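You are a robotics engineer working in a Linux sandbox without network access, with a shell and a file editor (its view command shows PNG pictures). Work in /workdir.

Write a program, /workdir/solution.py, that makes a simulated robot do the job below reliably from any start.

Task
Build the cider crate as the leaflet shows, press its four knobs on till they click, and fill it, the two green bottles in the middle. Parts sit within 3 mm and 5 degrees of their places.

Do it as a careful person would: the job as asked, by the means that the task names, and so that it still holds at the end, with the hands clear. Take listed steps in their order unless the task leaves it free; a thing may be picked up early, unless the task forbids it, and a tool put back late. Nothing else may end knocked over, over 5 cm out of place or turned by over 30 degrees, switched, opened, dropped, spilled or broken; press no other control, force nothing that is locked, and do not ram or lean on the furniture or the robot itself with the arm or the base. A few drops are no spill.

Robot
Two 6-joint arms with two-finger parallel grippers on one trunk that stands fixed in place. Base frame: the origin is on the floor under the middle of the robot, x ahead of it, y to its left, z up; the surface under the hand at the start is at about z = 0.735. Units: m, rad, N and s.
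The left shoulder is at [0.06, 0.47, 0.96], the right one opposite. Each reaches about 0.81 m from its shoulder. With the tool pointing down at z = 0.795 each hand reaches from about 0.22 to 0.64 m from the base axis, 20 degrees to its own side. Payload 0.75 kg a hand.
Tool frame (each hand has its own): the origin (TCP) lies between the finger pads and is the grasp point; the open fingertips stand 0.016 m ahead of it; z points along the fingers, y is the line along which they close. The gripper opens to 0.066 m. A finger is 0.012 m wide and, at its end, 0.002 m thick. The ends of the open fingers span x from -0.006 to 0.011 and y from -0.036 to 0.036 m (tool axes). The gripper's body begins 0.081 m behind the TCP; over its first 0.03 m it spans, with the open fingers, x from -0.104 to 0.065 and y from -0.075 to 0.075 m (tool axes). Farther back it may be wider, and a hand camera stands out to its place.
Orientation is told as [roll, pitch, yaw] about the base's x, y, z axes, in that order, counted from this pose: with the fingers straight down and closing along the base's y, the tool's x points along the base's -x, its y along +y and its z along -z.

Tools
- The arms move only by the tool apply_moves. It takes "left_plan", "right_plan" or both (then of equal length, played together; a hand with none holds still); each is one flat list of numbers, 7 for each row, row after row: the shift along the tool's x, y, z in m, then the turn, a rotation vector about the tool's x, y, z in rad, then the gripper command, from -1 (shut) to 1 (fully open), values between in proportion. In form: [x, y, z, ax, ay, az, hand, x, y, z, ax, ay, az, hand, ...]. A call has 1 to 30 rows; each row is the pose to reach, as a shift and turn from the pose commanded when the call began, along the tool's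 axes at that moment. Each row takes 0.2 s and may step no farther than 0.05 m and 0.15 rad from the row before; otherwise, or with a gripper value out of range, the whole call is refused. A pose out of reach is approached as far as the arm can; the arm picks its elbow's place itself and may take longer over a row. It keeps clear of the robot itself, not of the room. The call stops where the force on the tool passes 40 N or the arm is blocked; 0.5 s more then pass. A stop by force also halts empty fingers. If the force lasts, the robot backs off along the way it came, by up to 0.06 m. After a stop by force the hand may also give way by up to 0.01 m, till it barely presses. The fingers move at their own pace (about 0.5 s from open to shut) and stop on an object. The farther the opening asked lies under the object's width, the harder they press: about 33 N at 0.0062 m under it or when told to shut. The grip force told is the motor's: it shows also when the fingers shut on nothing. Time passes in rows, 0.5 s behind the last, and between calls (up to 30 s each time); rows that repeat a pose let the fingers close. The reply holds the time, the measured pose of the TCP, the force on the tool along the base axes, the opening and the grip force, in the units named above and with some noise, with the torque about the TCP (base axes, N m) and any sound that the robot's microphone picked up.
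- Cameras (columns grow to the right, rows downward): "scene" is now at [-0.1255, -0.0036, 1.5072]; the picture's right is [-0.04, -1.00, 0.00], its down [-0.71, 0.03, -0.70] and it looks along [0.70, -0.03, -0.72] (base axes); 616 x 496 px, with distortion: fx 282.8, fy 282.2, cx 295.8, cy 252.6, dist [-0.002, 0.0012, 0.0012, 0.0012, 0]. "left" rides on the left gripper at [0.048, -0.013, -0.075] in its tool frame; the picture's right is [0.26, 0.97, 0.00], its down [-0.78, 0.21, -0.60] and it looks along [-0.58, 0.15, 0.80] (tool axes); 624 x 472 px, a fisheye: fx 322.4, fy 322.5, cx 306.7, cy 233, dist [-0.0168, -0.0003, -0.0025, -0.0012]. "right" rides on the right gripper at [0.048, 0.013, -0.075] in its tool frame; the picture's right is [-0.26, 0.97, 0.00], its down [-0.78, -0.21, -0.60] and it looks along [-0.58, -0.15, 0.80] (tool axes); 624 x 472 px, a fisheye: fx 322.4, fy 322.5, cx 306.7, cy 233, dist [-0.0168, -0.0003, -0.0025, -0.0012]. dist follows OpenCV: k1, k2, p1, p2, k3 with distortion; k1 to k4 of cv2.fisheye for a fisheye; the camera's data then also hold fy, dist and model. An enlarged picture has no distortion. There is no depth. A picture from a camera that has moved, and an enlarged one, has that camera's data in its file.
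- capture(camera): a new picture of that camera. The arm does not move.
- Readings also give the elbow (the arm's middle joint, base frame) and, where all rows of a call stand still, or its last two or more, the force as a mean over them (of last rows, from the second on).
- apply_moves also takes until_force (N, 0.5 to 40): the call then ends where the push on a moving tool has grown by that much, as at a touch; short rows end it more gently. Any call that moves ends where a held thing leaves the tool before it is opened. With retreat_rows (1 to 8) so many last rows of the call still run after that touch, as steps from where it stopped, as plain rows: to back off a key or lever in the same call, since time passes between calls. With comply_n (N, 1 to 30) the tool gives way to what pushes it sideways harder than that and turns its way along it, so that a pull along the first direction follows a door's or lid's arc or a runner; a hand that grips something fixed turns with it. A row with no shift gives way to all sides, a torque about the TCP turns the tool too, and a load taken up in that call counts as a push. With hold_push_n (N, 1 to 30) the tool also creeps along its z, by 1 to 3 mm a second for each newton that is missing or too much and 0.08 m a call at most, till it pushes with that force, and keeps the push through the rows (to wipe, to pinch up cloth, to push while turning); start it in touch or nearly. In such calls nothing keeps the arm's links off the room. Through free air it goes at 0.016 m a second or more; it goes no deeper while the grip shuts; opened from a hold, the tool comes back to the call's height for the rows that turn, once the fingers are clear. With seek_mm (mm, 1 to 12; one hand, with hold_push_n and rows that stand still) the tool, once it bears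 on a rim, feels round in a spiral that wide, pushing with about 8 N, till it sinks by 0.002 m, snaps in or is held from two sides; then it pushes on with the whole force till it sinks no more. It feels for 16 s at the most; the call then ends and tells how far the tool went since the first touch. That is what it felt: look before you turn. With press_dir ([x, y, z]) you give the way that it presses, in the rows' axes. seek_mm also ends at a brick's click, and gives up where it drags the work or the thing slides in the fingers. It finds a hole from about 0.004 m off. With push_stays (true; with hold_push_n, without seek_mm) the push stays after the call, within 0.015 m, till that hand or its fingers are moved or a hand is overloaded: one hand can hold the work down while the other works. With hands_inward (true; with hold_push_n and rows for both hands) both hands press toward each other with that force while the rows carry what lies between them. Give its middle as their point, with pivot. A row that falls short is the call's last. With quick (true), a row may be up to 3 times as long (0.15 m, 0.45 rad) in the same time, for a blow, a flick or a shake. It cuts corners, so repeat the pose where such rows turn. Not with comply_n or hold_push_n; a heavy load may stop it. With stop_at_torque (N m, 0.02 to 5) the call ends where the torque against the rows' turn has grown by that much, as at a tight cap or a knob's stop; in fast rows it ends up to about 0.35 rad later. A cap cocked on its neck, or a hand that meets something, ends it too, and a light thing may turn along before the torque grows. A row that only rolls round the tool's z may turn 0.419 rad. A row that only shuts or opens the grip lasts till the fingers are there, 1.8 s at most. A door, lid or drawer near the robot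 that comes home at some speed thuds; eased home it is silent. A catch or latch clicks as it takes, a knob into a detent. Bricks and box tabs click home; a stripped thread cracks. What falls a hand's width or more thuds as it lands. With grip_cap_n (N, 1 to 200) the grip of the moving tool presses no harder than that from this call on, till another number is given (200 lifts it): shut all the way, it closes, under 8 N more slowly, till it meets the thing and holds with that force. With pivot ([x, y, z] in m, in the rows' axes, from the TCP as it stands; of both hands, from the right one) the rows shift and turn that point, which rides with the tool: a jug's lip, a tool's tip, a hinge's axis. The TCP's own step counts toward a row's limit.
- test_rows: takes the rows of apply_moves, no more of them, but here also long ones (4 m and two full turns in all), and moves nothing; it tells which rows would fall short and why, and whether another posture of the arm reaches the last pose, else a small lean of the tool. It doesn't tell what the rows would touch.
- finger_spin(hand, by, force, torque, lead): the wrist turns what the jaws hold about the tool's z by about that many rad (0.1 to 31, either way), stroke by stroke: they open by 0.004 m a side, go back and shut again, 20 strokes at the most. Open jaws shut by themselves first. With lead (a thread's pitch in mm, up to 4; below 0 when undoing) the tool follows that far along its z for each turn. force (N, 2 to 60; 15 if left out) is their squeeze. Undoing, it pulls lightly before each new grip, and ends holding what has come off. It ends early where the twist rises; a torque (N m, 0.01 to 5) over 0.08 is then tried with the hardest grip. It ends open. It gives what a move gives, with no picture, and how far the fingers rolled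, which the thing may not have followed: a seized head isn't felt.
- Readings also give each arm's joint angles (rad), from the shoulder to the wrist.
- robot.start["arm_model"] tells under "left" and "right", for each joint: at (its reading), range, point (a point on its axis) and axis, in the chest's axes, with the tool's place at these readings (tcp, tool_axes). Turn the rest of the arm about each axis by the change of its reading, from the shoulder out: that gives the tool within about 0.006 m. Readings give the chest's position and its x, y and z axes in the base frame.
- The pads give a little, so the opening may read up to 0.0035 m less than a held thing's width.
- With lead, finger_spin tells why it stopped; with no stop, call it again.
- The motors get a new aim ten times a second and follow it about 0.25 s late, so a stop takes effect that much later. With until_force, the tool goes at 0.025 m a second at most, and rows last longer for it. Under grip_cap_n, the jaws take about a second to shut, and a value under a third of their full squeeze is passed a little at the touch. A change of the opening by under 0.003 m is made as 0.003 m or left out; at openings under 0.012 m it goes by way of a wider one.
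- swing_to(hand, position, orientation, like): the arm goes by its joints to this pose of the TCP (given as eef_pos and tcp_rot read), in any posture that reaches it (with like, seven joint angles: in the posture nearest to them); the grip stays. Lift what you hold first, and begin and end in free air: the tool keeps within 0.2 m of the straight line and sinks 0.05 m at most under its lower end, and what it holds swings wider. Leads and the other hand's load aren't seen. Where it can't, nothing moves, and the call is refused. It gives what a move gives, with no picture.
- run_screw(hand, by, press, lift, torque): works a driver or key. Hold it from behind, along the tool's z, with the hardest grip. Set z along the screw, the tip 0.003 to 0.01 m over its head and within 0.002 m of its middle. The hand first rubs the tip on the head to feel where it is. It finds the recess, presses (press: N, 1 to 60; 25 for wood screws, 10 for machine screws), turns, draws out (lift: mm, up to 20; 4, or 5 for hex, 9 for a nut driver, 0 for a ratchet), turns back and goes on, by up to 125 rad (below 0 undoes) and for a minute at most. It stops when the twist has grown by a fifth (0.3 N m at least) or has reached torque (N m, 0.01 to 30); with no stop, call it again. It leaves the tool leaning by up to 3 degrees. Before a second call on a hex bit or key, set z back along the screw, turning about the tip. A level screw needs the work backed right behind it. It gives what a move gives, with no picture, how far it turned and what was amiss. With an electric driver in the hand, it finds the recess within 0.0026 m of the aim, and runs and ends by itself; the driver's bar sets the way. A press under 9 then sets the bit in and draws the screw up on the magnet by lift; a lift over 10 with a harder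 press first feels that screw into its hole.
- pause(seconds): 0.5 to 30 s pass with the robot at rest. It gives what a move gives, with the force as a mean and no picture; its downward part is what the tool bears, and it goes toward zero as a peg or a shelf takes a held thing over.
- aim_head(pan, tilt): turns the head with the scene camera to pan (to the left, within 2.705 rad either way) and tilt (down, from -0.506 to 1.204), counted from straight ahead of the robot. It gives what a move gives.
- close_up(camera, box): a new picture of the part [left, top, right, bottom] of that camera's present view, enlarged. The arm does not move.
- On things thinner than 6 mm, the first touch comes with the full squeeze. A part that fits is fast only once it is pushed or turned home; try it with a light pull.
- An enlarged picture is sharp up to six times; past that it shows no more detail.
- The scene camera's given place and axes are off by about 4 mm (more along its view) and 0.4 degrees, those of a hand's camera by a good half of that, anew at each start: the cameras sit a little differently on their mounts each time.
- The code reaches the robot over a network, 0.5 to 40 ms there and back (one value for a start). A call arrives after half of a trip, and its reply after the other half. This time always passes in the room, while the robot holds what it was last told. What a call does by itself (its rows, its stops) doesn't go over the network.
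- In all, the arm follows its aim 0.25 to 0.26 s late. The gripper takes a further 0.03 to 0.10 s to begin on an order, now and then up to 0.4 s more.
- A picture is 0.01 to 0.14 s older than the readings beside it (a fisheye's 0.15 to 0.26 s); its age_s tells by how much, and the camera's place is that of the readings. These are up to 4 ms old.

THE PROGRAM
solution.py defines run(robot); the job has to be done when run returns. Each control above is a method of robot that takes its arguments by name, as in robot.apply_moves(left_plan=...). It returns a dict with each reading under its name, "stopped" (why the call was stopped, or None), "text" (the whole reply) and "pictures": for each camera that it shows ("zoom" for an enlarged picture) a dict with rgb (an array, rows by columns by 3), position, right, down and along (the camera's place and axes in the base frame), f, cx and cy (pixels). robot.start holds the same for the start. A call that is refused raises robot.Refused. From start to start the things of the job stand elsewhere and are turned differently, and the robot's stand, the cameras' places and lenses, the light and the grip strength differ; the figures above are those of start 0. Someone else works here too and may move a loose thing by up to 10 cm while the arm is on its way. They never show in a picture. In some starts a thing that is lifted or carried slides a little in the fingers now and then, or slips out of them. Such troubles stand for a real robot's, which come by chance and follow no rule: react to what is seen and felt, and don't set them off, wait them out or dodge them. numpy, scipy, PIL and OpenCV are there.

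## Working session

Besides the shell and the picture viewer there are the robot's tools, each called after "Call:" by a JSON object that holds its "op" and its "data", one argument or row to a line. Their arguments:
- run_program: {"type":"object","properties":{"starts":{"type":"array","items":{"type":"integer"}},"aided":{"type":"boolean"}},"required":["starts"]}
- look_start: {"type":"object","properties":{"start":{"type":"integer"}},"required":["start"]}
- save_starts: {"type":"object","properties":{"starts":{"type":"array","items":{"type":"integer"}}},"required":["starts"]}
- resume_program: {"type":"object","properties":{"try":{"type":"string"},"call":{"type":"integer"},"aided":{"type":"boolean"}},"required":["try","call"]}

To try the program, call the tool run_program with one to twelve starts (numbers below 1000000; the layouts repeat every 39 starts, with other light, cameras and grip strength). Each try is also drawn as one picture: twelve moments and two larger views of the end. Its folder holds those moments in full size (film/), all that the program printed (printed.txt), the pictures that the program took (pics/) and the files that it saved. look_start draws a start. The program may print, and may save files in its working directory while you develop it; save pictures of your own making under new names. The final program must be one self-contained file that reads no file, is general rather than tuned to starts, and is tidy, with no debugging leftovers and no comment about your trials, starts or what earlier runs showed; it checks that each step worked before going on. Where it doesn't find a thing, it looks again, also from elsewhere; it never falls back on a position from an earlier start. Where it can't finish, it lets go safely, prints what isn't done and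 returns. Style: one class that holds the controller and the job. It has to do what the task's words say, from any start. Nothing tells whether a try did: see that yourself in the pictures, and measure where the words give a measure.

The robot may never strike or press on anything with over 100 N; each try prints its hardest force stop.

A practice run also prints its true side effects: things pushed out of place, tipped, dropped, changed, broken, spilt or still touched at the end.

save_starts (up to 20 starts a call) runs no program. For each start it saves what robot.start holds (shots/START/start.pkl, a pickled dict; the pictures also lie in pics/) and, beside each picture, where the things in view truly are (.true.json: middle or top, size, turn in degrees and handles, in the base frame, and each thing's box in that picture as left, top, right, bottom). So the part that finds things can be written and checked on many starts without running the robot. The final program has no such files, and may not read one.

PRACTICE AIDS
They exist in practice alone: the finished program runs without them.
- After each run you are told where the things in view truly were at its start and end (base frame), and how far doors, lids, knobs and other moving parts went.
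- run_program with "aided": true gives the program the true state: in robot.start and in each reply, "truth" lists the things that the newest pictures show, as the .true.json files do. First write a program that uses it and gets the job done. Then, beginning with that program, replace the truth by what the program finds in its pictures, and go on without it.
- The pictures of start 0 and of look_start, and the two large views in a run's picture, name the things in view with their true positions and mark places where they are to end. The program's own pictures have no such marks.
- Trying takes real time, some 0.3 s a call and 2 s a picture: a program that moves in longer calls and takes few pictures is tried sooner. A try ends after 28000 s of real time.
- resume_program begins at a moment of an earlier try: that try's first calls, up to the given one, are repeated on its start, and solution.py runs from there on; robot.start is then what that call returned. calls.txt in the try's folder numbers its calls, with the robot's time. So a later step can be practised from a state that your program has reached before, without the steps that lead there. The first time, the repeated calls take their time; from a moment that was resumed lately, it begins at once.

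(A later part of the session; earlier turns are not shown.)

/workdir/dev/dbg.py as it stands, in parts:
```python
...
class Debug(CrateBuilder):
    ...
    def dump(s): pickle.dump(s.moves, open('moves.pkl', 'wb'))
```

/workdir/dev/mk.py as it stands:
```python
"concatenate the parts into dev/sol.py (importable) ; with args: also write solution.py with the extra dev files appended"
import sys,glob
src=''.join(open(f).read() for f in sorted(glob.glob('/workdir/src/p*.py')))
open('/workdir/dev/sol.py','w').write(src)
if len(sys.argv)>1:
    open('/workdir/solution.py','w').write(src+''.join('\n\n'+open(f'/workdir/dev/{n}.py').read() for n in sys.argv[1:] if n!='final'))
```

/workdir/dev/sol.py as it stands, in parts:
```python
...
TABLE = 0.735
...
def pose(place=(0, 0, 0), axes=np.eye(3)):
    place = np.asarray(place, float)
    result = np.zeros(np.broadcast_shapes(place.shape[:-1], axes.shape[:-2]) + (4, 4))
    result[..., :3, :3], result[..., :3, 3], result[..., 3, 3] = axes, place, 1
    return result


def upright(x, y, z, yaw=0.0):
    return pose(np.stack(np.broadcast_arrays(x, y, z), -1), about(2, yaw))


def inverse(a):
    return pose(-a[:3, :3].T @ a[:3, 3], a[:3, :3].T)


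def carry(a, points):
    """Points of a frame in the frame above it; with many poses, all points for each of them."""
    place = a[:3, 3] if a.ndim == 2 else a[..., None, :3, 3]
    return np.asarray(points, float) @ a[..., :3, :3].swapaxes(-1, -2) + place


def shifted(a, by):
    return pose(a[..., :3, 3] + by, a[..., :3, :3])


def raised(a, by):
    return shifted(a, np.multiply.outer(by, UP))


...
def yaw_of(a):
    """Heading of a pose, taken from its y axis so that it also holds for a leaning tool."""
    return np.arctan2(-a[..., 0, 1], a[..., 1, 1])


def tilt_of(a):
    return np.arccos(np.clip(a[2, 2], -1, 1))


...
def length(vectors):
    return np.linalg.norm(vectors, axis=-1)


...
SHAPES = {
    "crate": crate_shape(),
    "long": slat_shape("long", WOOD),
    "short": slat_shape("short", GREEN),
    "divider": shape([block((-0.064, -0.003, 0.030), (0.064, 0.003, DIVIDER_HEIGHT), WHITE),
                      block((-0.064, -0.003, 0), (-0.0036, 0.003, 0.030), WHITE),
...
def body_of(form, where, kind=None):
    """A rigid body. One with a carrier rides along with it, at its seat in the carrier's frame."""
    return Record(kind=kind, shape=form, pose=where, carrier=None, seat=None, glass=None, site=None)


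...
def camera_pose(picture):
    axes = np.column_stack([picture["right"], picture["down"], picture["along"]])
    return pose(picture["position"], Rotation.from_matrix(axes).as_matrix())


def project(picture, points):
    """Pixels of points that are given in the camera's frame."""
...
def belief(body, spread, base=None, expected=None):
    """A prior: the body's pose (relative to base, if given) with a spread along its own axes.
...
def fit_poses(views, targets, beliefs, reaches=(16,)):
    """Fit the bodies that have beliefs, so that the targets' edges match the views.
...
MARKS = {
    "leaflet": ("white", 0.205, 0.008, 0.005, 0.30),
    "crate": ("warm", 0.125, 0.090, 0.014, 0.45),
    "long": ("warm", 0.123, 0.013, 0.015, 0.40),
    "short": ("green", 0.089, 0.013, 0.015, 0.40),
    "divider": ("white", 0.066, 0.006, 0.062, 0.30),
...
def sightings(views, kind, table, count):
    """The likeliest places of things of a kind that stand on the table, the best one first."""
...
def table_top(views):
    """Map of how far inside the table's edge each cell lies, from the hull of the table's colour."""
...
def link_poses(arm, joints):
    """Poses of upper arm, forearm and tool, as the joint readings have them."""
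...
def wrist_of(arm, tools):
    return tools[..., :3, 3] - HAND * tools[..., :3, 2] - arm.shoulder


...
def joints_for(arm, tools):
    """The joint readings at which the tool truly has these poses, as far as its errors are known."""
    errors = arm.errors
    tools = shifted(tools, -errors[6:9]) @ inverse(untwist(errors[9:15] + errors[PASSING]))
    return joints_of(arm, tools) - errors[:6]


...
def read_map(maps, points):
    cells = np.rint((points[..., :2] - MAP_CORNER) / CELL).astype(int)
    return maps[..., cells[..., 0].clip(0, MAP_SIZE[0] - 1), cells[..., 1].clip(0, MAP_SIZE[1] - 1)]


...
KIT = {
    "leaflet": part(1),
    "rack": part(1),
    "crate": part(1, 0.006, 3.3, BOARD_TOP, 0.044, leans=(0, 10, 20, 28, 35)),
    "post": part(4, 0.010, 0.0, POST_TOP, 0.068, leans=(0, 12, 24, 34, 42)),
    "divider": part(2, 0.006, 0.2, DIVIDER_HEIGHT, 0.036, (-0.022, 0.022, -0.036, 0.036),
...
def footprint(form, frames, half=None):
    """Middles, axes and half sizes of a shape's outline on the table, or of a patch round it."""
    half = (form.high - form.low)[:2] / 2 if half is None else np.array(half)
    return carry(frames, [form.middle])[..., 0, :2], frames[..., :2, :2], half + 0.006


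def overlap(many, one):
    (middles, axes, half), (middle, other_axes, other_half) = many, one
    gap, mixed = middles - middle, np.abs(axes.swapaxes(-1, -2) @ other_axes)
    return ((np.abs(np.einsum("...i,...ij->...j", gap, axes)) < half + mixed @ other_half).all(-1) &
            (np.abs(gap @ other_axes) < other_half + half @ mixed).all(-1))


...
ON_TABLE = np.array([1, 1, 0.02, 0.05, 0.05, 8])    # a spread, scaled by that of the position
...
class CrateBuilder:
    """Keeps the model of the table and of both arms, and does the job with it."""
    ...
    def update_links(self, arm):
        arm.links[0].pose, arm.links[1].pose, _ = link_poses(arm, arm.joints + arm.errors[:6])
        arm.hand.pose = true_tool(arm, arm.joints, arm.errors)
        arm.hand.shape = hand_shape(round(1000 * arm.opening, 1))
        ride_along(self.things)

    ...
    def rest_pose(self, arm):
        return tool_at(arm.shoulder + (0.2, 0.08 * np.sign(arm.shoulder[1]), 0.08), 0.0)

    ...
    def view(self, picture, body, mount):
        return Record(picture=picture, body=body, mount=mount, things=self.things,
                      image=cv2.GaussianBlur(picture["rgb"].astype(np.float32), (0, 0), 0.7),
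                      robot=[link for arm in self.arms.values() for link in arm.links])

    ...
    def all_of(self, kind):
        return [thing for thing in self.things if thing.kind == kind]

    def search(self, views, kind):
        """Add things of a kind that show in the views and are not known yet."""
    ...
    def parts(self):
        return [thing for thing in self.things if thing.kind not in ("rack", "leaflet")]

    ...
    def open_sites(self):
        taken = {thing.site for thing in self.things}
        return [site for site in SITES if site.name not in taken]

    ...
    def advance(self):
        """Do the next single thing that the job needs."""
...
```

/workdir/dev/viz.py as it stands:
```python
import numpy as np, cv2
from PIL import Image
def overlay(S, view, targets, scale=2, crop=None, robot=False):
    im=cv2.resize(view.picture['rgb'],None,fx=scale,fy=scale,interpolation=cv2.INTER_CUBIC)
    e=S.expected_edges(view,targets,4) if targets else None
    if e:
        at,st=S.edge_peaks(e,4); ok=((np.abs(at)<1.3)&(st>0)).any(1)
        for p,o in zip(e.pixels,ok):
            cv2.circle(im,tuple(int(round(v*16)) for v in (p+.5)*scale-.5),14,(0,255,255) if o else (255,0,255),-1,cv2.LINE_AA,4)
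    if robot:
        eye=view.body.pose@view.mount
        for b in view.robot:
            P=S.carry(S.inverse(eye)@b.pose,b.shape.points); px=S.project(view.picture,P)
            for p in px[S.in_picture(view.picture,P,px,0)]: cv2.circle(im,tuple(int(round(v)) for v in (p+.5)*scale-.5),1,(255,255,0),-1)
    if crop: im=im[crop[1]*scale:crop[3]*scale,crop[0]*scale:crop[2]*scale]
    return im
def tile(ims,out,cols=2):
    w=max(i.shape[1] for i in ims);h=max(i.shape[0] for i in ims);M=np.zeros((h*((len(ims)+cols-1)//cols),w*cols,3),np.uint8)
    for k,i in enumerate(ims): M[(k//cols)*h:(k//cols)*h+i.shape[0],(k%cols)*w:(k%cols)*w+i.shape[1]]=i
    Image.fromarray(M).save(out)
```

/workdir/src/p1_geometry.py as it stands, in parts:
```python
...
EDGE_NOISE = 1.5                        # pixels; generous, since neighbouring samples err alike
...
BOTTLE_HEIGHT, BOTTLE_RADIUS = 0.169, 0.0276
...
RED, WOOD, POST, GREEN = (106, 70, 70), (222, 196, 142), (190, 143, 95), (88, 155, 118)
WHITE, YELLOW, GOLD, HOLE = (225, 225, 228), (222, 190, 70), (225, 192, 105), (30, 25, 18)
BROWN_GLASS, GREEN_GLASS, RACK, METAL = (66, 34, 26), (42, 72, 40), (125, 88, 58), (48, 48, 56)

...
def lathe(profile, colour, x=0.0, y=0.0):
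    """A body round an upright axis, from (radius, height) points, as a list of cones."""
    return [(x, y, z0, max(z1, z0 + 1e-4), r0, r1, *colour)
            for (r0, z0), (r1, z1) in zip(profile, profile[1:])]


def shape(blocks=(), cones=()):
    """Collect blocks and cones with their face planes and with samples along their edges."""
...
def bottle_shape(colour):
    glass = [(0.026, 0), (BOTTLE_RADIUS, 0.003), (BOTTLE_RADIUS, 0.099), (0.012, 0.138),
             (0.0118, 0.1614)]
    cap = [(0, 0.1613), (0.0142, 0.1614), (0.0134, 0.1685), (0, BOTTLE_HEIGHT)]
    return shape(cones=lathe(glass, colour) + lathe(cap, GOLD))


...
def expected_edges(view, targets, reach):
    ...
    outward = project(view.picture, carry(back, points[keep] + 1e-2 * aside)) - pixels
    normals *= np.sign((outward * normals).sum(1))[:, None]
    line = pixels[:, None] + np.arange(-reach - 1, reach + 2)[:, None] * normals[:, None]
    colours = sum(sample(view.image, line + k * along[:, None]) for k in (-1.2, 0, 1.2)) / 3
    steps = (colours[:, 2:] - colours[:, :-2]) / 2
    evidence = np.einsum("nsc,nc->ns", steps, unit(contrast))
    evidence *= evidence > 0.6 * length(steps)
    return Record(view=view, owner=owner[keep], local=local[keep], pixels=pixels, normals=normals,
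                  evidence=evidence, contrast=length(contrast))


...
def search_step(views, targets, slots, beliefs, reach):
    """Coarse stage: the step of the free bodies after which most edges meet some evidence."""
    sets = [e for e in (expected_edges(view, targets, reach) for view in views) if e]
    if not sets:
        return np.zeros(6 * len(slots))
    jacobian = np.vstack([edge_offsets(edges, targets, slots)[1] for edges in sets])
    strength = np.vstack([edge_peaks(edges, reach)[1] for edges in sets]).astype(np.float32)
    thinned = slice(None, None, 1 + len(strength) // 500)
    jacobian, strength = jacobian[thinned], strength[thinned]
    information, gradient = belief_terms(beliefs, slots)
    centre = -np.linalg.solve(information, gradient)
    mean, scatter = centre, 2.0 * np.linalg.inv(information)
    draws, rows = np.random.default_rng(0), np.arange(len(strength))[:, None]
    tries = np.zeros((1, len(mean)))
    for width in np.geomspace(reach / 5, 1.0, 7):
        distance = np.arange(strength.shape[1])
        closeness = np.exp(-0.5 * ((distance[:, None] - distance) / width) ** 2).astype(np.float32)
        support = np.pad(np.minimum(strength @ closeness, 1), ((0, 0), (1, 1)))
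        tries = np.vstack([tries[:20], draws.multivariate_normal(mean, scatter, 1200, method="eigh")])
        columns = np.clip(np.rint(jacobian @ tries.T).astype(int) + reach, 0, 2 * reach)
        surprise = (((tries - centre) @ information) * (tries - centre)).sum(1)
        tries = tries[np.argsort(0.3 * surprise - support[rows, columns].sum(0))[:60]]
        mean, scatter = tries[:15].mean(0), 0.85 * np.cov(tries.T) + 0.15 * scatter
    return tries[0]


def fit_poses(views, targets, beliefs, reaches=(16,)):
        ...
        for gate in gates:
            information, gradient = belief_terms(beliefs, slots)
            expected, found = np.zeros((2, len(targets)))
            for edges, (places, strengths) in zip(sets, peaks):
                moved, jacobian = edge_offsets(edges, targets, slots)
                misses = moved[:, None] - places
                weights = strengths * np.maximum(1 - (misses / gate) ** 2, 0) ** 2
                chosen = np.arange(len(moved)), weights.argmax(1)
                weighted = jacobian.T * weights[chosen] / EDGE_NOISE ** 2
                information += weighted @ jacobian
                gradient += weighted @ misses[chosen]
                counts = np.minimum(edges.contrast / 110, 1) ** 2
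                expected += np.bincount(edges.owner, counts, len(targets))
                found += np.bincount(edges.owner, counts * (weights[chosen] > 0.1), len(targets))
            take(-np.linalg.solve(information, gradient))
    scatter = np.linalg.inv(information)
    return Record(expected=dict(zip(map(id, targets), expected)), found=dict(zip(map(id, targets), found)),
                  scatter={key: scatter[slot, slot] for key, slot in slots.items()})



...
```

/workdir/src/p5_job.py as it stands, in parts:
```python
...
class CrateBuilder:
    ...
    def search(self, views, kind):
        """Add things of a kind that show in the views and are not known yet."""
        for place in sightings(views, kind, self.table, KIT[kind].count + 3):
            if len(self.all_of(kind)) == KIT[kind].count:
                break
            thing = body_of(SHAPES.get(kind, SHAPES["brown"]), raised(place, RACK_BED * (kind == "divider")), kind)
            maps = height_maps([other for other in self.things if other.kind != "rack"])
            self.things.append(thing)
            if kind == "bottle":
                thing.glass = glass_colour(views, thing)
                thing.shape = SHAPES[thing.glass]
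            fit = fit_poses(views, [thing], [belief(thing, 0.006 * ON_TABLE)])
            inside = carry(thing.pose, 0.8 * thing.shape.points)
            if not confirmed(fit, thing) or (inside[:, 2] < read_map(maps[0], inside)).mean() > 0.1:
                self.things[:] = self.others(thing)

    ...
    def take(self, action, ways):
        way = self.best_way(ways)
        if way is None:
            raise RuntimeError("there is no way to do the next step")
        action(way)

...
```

```bash
cd /workdir; cat > dev/u4.py <<'E'
"survey on saved pictures"
import sys,pickle,json,time; sys.path[:0]=['/workdir/dev']
import sol as S
from sol import *
from viz import *
ims=[]
for s in map(int,sys.argv[1:]):
    d=pickle.load(open(f'sv/{s}.pkl','rb'))
    b=CrateBuilder.__new__(CrateBuilder); b.things=[]; b.arms={}
    b.head=body_of(None,camera_pose(d['scene'])); views=[b.view(p,b.head,pose()) for p in d['zooms']]
    mounted = belief(b.head, (0.004, 0.004, 0.006, 0.007, 0.007, 0.007)); b.table=table_top(views); t=time.time()
    for kind in MARKS:
        b.search(views,kind)
        if b.parts(): fit=fit_poses(views, b.parts(), [mounted] + [belief(thing, 0.004 * ON_TABLE) for thing in b.parts()], ())
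    T=json.load(open(f'shots/{s}/pics/000_scene.true.json'))['things']
    err=np.array([min((o.pose[:2,3]-t['centre'][:2] for o in b.parts()),key=length) for t in T])*1e3
    print(s,'%.0fs'%(time.time()-t),{k:len(b.all_of(k)) for k in MARKS if len(b.all_of(k))!=KIT[k].count},'leaflet',[(o.pose[:2,3].round(3).tolist(),round(np.degrees(yaw_of(o.pose)))) for o in b.all_of('leaflet')],'crate',b.all_of('crate')[0].pose[:2,3].round(2),'err',length(err).round().astype(int),'least %.2f'%min(fit.found[id(o)]/fit.expected[id(o)] for o in b.parts()))
    ims.append(overlay(S,views[1],b.things,1))
    dv=b.all_of('divider'); m=(dv[0].pose[:3,3]+dv[1].pose[:3,3])/2
    b.things.append(body_of(SHAPES['rack'],upright(*m[:2],TABLE,yaw_of(dv[0].pose)),'rack'))
    pickle.dump(([(o.kind,o.glass,o.pose) for o in b.things],b.table.astype(np.float16)),open(f'lay/{s}.pkl','wb'))
tile([cv2.resize(i,None,fx=.65,fy=.65,interpolation=cv2.INTER_AREA) for i in ims],'v/a.png',4)
E
time python dev/u4.py 0 1 2 3 4 5 6 7 8 9 10 11
```

```text
0 13s {} leaflet [([0.67, -0.088], -95)] crate [0.52 0.03] err [ 1  1  2  1  2  1  3  2  2  3  3  4 10  5  3  4] least 0.53
1 14s {'leaflet': 0} leaflet [] crate [0.5  0.02] err [5 4 5 5 5 5 4 5 4 3 3 2 2 2 2 1] least 0.63
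2 13s {} leaflet [([0.702, 0.017], -86)] crate [ 0.49 -0.04] err [4 4 5 5 4 5 4 5 5 4 4 5 5 5 5 5] least 0.68
3 13s {'leaflet': 0} leaflet [] crate [0.51 0.  ] err [4 4 4 4 4 5 4 4 5 5 4 5 5 6 5 6] least 0.63
4 13s {} leaflet [([0.676, 0.105], -91)] crate [0.51 0.16] err [ 6  7  5  7  6  7  6  6  7  7  7  8  9  8  9 10] least 0.74
5 13s {} leaflet [([0.717, 0.024], -87)] crate [ 0.53 -0.  ] err [ 6  7  6  7  6  7  6  6  6  6  6  7 14  7  9  8] least 0.62
6 13s {} leaflet [([0.712, -0.005], -88)] crate [0.51 0.03] err [1 1 2 1 2 1 2 1 2 3 3 4 4 4 3 5] least 0.64
7 9s {} leaflet [([0.698, 0.196], -90)] crate [0.52 0.13] err [ 3  5  4  4  4  4  4  5  4  5  5  6 12  6  7  7] least 0.61
8 7s {} leaflet [([0.676, 0.19], -76)] crate [0.45 0.1 ] err [ 4  5  5  5  5  6  5  6  5  5  5 13  6  6  6  6] least 0.62
9 13s {} leaflet [([0.731, -0.006], -86)] crate [ 0.55 -0.05] err [ 2  2  1  2  1  2  2  1  2  3  4  4 11  5  6  5] least 0.64
10 13s {} leaflet [([0.679, 0.037], -93)] crate [0.55 0.02] err [3 2 3 2 3 3 3 3 3 3 2 2 2 3 2 2] least 0.55
11 14s {} leaflet [([0.671, 0.224], -83)] crate [0.52 0.11] err [ 4  4  2  4  2  3  3  4  4  5  5  7 12  8 10  8] least 0.62
real	2m35.515s
user	3m10.830s
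sys	0m3.018s
```

View /workdir/v/a.png

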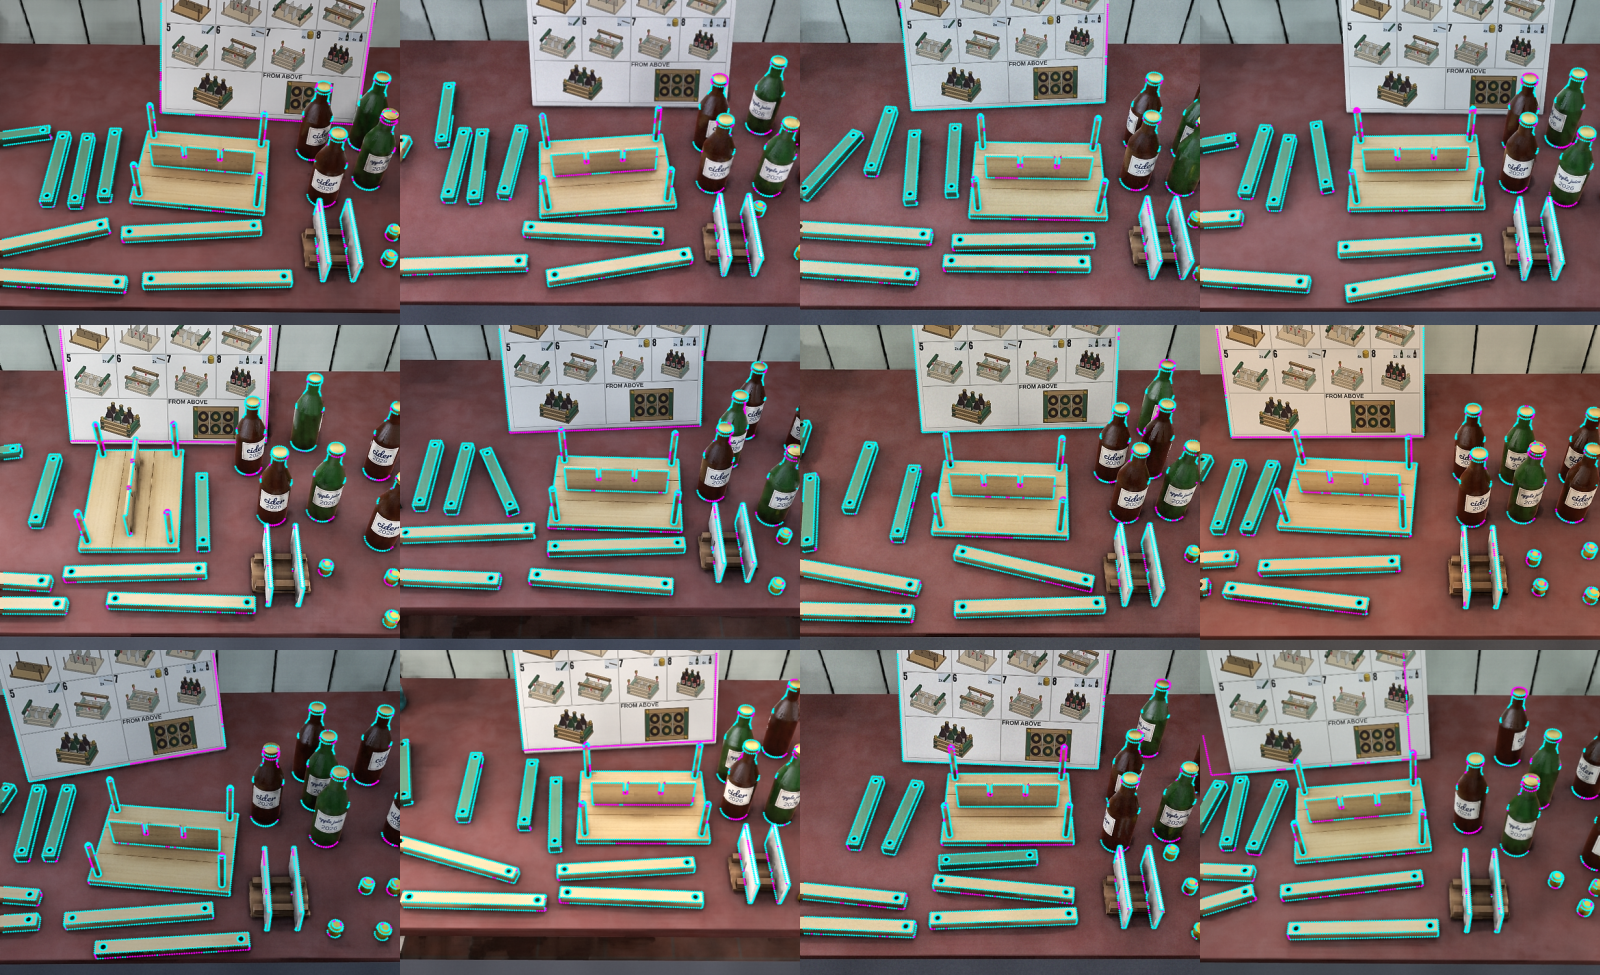

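```bash
cd /workdir; cat > dev/u5.py <<'E'
import sys,pickle,json,time; sys.path[:0]=['/workdir/dev']
import sol as S
from sol import *
from viz import *
ims=[]
for s in map(int,sys.argv[1:]):
    d=pickle.load(open(f'sv/{s}.pkl','rb'))
    b=CrateBuilder.__new__(CrateBuilder); b.things=[]; b.arms={}
    b.head=body_of(None,camera_pose(d['scene'])); views=[b.view(p,b.head,pose()) for p in d['zooms']]
    for k,g,P in pickle.load(open(f'lay/{s}.pkl','rb'))[0]: b.things.append(body_of(SHAPES[g or k],P,k))
    fit_poses(views,b.parts(),[belief(b.head, (0.004, 0.004, 0.006, 0.007, 0.007, 0.007))],(8,))
    T=json.load(open(f'shots/{s}/pics/000_scene.true.json'))['things']
    o=min(b.parts(),key=lambda o:length(o.pose[:2,3]-T[12]['centre'][:2])); print(T[12]['name'],T[12]['centre'],o.pose[:3,3])
    for v in views[1:]:
        px=project(v.picture,carry(inverse(b.head.pose)@o.pose,[0,0,.1])).astype(int)
        x0,y0=np.clip(px-(50,70),0,(516,356)); ims.append(overlay(S,v,b.things,3,(x0,y0,x0+100,y0+140)))
tile(ims,'v/a.png',4)
E
python dev/u5.py 0 5 7 11
```

```text
stubby apple juice bottle [0.511, -0.296, 0.82] [ 0.5015414  -0.29252415  0.7349939 ]
stubby apple juice bottle [0.488, -0.303, 0.82] [ 0.47614837 -0.2960466   0.73499346]
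stubby apple juice bottle [0.494, -0.202, 0.82] [ 0.48172588 -0.20164704  0.73498721]
stubby apple juice bottle [0.471, -0.184, 0.82] [ 0.45916388 -0.18463968  0.73499298]
```

View /workdir/v/a.png

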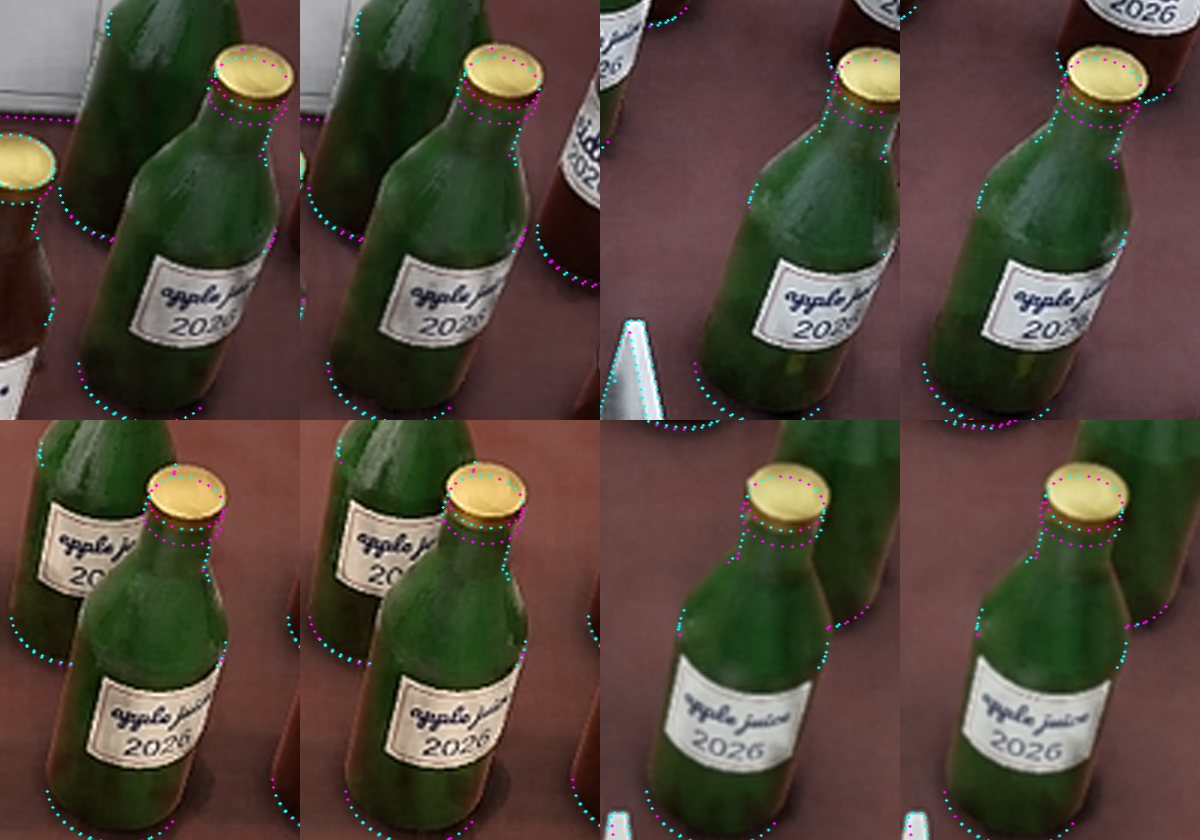

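```bash
cd /workdir; cat > dev/ed.py <<'E'
"tiny edit helper: from ed import *; f=F('src/..'); f.rep(a,b); f.between(a,b,new); f.save()"
class F:
    def __init__(s,p): s.p='/workdir/'+p; s.s=open(s.p).read()
    def rep(s,a,b):
        assert s.s.count(a)==1,(s.s.count(a),a); s.s=s.s.replace(a,b); s.save()
    def between(s,a,b,new):
        i=s.s.index(a); j=s.s.index(b,i+1) if b else len(s.s); s.s=s.s[:i]+new+s.s[j:]; s.save()
    def save(s): open(s.p,'w').write(s.s)
E
cat > /tmp/e.py <<'E'
import sys; sys.path.insert(0,'/workdir/dev'); from ed import *
f=F('src/p1_geometry.py')
f.rep('''    cap = [(0, 0.1613), (0.0142, 0.1614), (0.0134, 0.1685), (0, BOTTLE_HEIGHT)]
    return shape(cones=lathe(glass, colour) + lathe(cap, GOLD))
''','''    cap = [(0, 0.1613), (0.0142, 0.1614), (0.0134, 0.1685), (0, BOTTLE_HEIGHT)]
    return shape(cones=lathe(glass, colour) + lathe(cap[:3], BRASS) + lathe(cap[2:], GOLD))
''')
f.rep('''WHITE, YELLOW, GOLD, HOLE = (225, 225, 228), (222, 190, 70), (225, 192, 105), (30, 25, 18)
''','''WHITE, YELLOW, HOLE = (225, 225, 228), (222, 190, 70), (30, 25, 18)
GOLD, BRASS = (225, 192, 105), (165, 125, 50)
''')
f.rep('''                  evidence=evidence, contrast=length(contrast))''','''                  evidence=evidence, contrast=length(contrast),
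                  worth=np.minimum(length(contrast) / 110, 1) ** 2)''')
f.rep('''    thinned = slice(None, None, 1 + len(strength) // 500)
    jacobian, strength = jacobian[thinned], strength[thinned]
''','''    worth = np.concatenate([edges.worth for edges in sets])[:, None]
    thinned = slice(None, None, 1 + len(strength) // 500)
    jacobian, strength, worth = jacobian[thinned], strength[thinned], worth[thinned]
''')
f.rep("np.pad(np.minimum(strength @ closeness, 1), ((0, 0), (1, 1)))","np.pad(worth * np.minimum(strength @ closeness, 1), ((0, 0), (1, 1)))")
f.rep("weighted = jacobian.T * weights[chosen] / EDGE_NOISE ** 2","weighted = jacobian.T * weights[chosen] * edges.worth / EDGE_NOISE ** 2")
f.between("                counts = np.minimum","            take(-np","""                expected += np.bincount(edges.owner, edges.worth, len(targets))
                found += np.bincount(edges.owner, edges.worth * (weights[chosen] > 0.1), len(targets))
""")
f=F('src/p5_job.py')
f.rep('''            fit = fit_poses(views, [thing], [belief(thing, 0.006 * ON_TABLE)])
''','''            if kind == "leaflet":
                fit_poses(views, [thing], [belief(thing, 0.006 * ON_TABLE * (5, 1, 1, 1, 1, 1))], (50, 16))
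                continue
            fit = fit_poses(views, [thing], [belief(thing, 0.006 * ON_TABLE)])
''')
E
python /tmp/e.py; python dev/mk.py; time python dev/u4.py 0 1 2 3 4 5 6 7 8 9 10 11
```

```text
Traceback (most recent call last):
  File "/workdir/dev/u4.py", line 17, in <module>
    print(s,'%.0fs'%(time.time()-t),{k:len(b.all_of(k)) for k in MARKS if len(b.all_of(k))!=KIT[k].count},'leaflet',[(o.pose[:2,3].round(3).tolist(),round(np.degrees(yaw_of(o.pose)))) for o in b.all_of('leaflet')],'crate',b.all_of('crate')[0].pose[:2,3].round(2),'err',length(err).round().astype(int),'least %.2f'%min(fit.found[id(o)]/fit.expected[id(o)] for o in b.parts()))
                                                                                                                                                                                                                              ~~~~~~~~~~~~~~~~~^^^
IndexError: list index out of range

real	0m14.722s
user	0m17.440s
sys	0m0.484s
```

```bash
cd /workdir; cat > /tmp/t.py <<'E'
import sys,pickle,json,time; sys.path[:0]=['/workdir/dev']
import sol as S
from sol import *
from viz import *
ims=[]
for s in map(int,sys.argv[1:]):
    d=pickle.load(open(f'sv/{s}.pkl','rb'))
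    b=CrateBuilder.__new__(CrateBuilder); b.things=[]; b.arms={}
    b.head=body_of(None,camera_pose(d['scene'])); views=[b.view(p,b.head,pose()) for p in d['zooms']]
    b.table=table_top(views)
    b.search(views,'leaflet'); print(b.things[0].pose[:2,3],np.degrees(yaw_of(b.things[0].pose)))
    for P in sightings(views,'crate',b.table,2):
        o=body_of(SHAPES['crate'],P,'crate'); b.things.append(o); fit=fit_poses(views,[o],[belief(o,.006*ON_TABLE)]); print(P[:2,3],o.pose[:2,3],fit.found,fit.expected)
    ims.append(overlay(S,views[1],b.things,1))
tile(ims,'v/a.png',2)
E
python /tmp/t.py 0 1
```

```text
[ 0.43894932 -0.19507298] -0.5836507094487008
[0.518 0.08 ] [0.5233044  0.09592769] {139746979919904: np.float64(352.43374800815036)} {139746979919904: np.float64(842.6111935058009)}
[ 0.70444749 -0.02484369] -90.75483063751354
[0.506 0.024] [0.5072459  0.02450632] {139746979592032: np.float64(807.2385638492682)} {139746979592032: np.float64(905.519787368024)}
```

View /workdir/v/a.png

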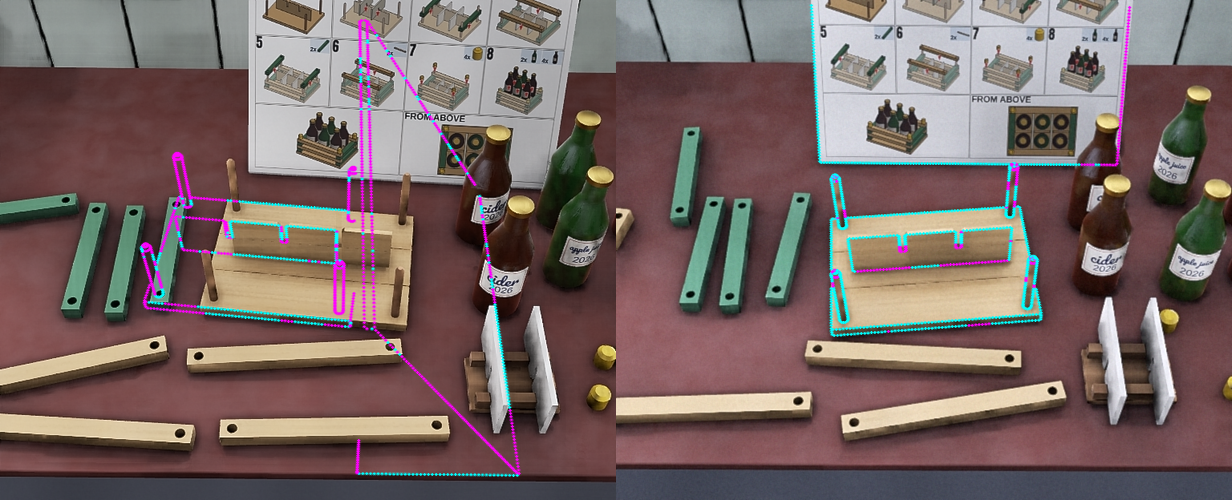

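```bash
cd /workdir; cat > /tmp/e.py <<'E'
import sys; sys.path.insert(0,'/workdir/dev'); from ed import *
f=F('src/p5_job.py')
f.rep('''(5, 1, 1, 1, 1, 1))], (50, 16))
                continue
''','''(5, 1, 1, 1, 1, 1))], (50,))
''')
E
python /tmp/e.py; python dev/mk.py; sed -i "s/'least %.2f'%min(fit.found\[id(o)\]\/fit.expected\[id(o)\] for o in b.parts()))/'least %.2f'%min(fit.found[id(o)]\/fit.expected[id(o)] for o in b.parts()),'leaf',[round(f.found[id(o)]\/f.expected[id(o)],2) for o in b.all_of('leaflet') for f in [fit_poses(views,[o],[belief(o,.003*ON_TABLE)],())]])/" dev/u4.py; time python dev/u4.py 0 1 2 3 4 5 6 7 8 9 10 11
```

```text
0 13s {} leaflet [([0.67, -0.088], -95)] crate [0.52 0.03] err [1 1 2 1 2 1 3 2 2 2 3 4 4 4 3 4] least 0.67 leaf [np.float64(0.99)]
1 13s {} leaflet [([0.704, -0.025], -91)] crate [0.5  0.02] err [5 4 5 5 5 5 4 5 5 4 4 3 2 2 2 1] least 0.79 leaf [np.float64(1.0)]
2 14s {} leaflet [([0.702, 0.017], -86)] crate [ 0.49 -0.04] err [5 4 5 5 4 5 4 5 5 4 4 5 5 5 5 5] least 0.71 leaf [np.float64(0.97)]
3 13s {} leaflet [([0.684, -0.06], -91)] crate [0.51 0.  ] err [5 4 5 5 4 5 4 4 5 5 5 5 5 6 5 6] least 0.71 leaf [np.float64(0.94)]
4 14s {} leaflet [([0.676, 0.105], -91)] crate [0.51 0.16] err [6 7 5 7 6 7 6 6 6 7 7 8 8 8 9 9] least 0.77 leaf [np.float64(0.95)]
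5 13s {} leaflet [([0.717, 0.024], -87)] crate [ 0.53 -0.  ] err [5 7 6 7 6 7 6 6 6 6 6 7 7 7 8 8] least 0.72 leaf [np.float64(0.96)]
6 14s {} leaflet [([0.712, -0.005], -88)] crate [0.51 0.03] err [1 1 2 1 2 1 2 1 2 3 3 3 4 4 3 4] least 0.72 leaf [np.float64(0.99)]
7 14s {} leaflet [([0.698, 0.196], -90)] crate [0.52 0.13] err [4 5 4 5 4 5 4 5 5 5 5 6 7 7 7 7] least 0.69 leaf [np.float64(1.0)]
8 13s {} leaflet [([0.676, 0.19], -76)] crate [0.45 0.1 ] err [4 5 5 5 5 6 5 6 5 5 5 5 6 6 6 6] least 0.73 leaf [np.float64(0.95)]
9 13s {} leaflet [([0.731, -0.006], -86)] crate [ 0.55 -0.05] err [1 2 1 1 0 1 2 1 2 3 3 4 5 5 6 5] least 0.73 leaf [np.float64(0.67)]
10 12s {} leaflet [([0.678, 0.037], -93)] crate [0.55 0.02] err [4 3 3 3 3 3 3 3 3 3 3 2 2 3 2 2] least 0.61 leaf [np.float64(0.98)]
11 13s {} leaflet [([0.675, 0.183], -83)] crate [0.52 0.11] err [4 4 2 4 2 3 3 5 4 5 5 6 6 8 9 8] least 0.67 leaf [np.float64(0.97)]
real	2m46.377s
user	3m25.904s
sys	0m3.547s
```

```bash
cd /workdir; cat > dev/kin.py <<'E'
"planner on a layout, with perfect arms and no vision"
import sys,pickle,time; sys.path[:0]=['/workdir/dev']
from sol import *
def w(T): return '(%.3f %.3f %.0f)'%(*T[:2,3],np.degrees(yaw_of(T)))
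class Kin(CrateBuilder):
    def __init__(s,n):
        st=pickle.load(open(f'/workdir/shots/{n}/start.pkl','rb')); super().__init__(Record(start=st)); s.log=[]
        L,table=pickle.load(open(f'/workdir/lay/{n}.pkl','rb')); s.table=table.astype(np.float32)
        for k,g,P in L:
            if n>11 and k=='leaflet': continue
            o=body_of(SHAPES[g or k],P,k); o.glass=g
            if k=='knob' and n>11 and (P[1,3]>-.05 or any(overlap(footprint(o.shape,P),footprint(t.shape,t.pose)) for t in s.things)): continue
            s.things.append(o)
        s.crate=s.all_of('crate')[0]; rng=np.random.default_rng(n)
        if n>11:
            o=body_of(SHAPES['leaflet'],upright(.67,s.crate.pose[1,3],TABLE,-np.pi/2),'leaflet')
            while any(overlap(footprint(o.shape,shifted(o.pose,(-.01,0,0))),footprint(t.shape,t.pose)) for t in s.things): o.pose[0,3]+=.01
            s.things.append(o)
        while len(s.all_of('knob'))<4:
            o=body_of(SHAPES['knob'],upright(rng.uniform(.28,.46),rng.uniform(-.5,-.2),TABLE),'knob')
            if read_map(s.table,o.pose[:3,3])>.04 and not any(overlap(footprint(o.shape,o.pose,(.02,.02)),footprint(t.shape,t.pose)) for t in s.things): s.things.append(o)
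        for a in s.arms.values(): a.synced=True; s.follow(a,[joints_for(a,s.rest_pose(a))])
    def follow(s,arm,joints,free=True,push=0):
        arm.joints=np.array(joints[-1]); arm.opening=KIT[arm.held.kind].width if arm.held else arm.grip; arm.reading=link_poses(arm,arm.joints)[2]; s.update_links(arm)
    def lower(s,arm,frame,goal,stops,span): s.follow(arm,[joints_for(arm,goal@inverse(frame))]); return 0
    def set_grip(s,arm,o): arm.grip=o; arm.opening=o or s.way.spec.width
    def press(s,way): pass
    def look(s,arm,beliefs=(),scene=None): return Record(found={id(t):99 for t in s.things},expected={id(t):99 for t in s.things})
    def pick(s,way):
        s.way=way; lean=np.degrees(np.pi-tilt_of(way.grip)); a=way.arm
        far=max(length(wrist_of(a,T)) for T in (raised(way.thing.pose@way.grip,.03),raised(way.goal@way.grip,way.rise)))
        tag=(way.thing.kind[:2] if way.site else 'DRAG' if way.spec is KIT['post'] else way.thing.kind.upper())
        s.log.append('%s%s%.0f:%.1f'%(tag,'<>'[a.name=='right'],lean,way.cost)+('' if way.site else w(way.thing.pose)+w(way.goal))+('!%.3f'%far if far>.586 else ''))
        s.worst=max(getattr(s,'worst',0),way.cost); super().pick(way)
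if __name__=='__main__':
  for n in map(int,sys.argv[1:]):
    t=time.time(); b=Kin(n); k=0
    try:
        while b.open_sites() and k<40: b.advance(); k+=1
    except RuntimeError as e: b.log.append('FAIL '+str(e)+' '+str(b.open_sites()[0].kind)+str([w(x) for x in b.stations.values()]))
    print(n,'%.0fs'%(time.time()-t),k,'worst %.1f'%getattr(b,'worst',0),' '.join(b.log),flush=True)
E
export OMP_NUM_THREADS=1 OPENBLAS_NUM_THREADS=1; time python dev/kin.py 0 1
```

```text
0 25s 23 worst 2.9 LONG>0:1.7(0.276 -0.002 -89)(0.440 -0.525 -180) LONG<10:2.2(0.373 0.043 -86)(0.440 0.475 90) CRATE<35:1.8(0.518 0.027 -96)(0.348 -0.016 -0) di>12:0.4 di>12:0.5 sh<10:0.8 sh<20:1.0 lo>0:0.1 lo<0:0.1 sh<0:0.5 sh<20:1.0 lo<0:0.0 lo<30:2.9 kn>0:0.3 kn>0:0.4 kn>12:0.7 kn>34:1.8 bo>30:0.4 bo>20:0.2 bo>20:0.2 bo>10:0.0 bo>20:0.2 bo>20:0.2
1 23s 23 worst 2.9 LONG>0:1.7(0.296 -0.007 -80)(0.440 -0.500 120) LONG<0:2.3(0.365 0.041 -93)(0.440 0.550 -0) CRATE<28:1.2(0.503 0.022 -85)(0.348 -0.016 -0) di>12:0.4 di>12:0.5 sh<10:0.8 sh<20:1.2 lo>0:0.1 lo<0:0.1 sh<0:0.7 sh<20:1.0 lo<0:0.0 lo<30:2.9 kn>0:0.5 kn>12:1.1 kn>34:1.3 kn>34:2.0 bo>30:0.4 bo>20:0.2 bo>20:0.2 bo>10:0.0 bo>20:0.4 bo>20:0.3
real	0m48.682s
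user	0m46.397s
sys	0m2.184s
```

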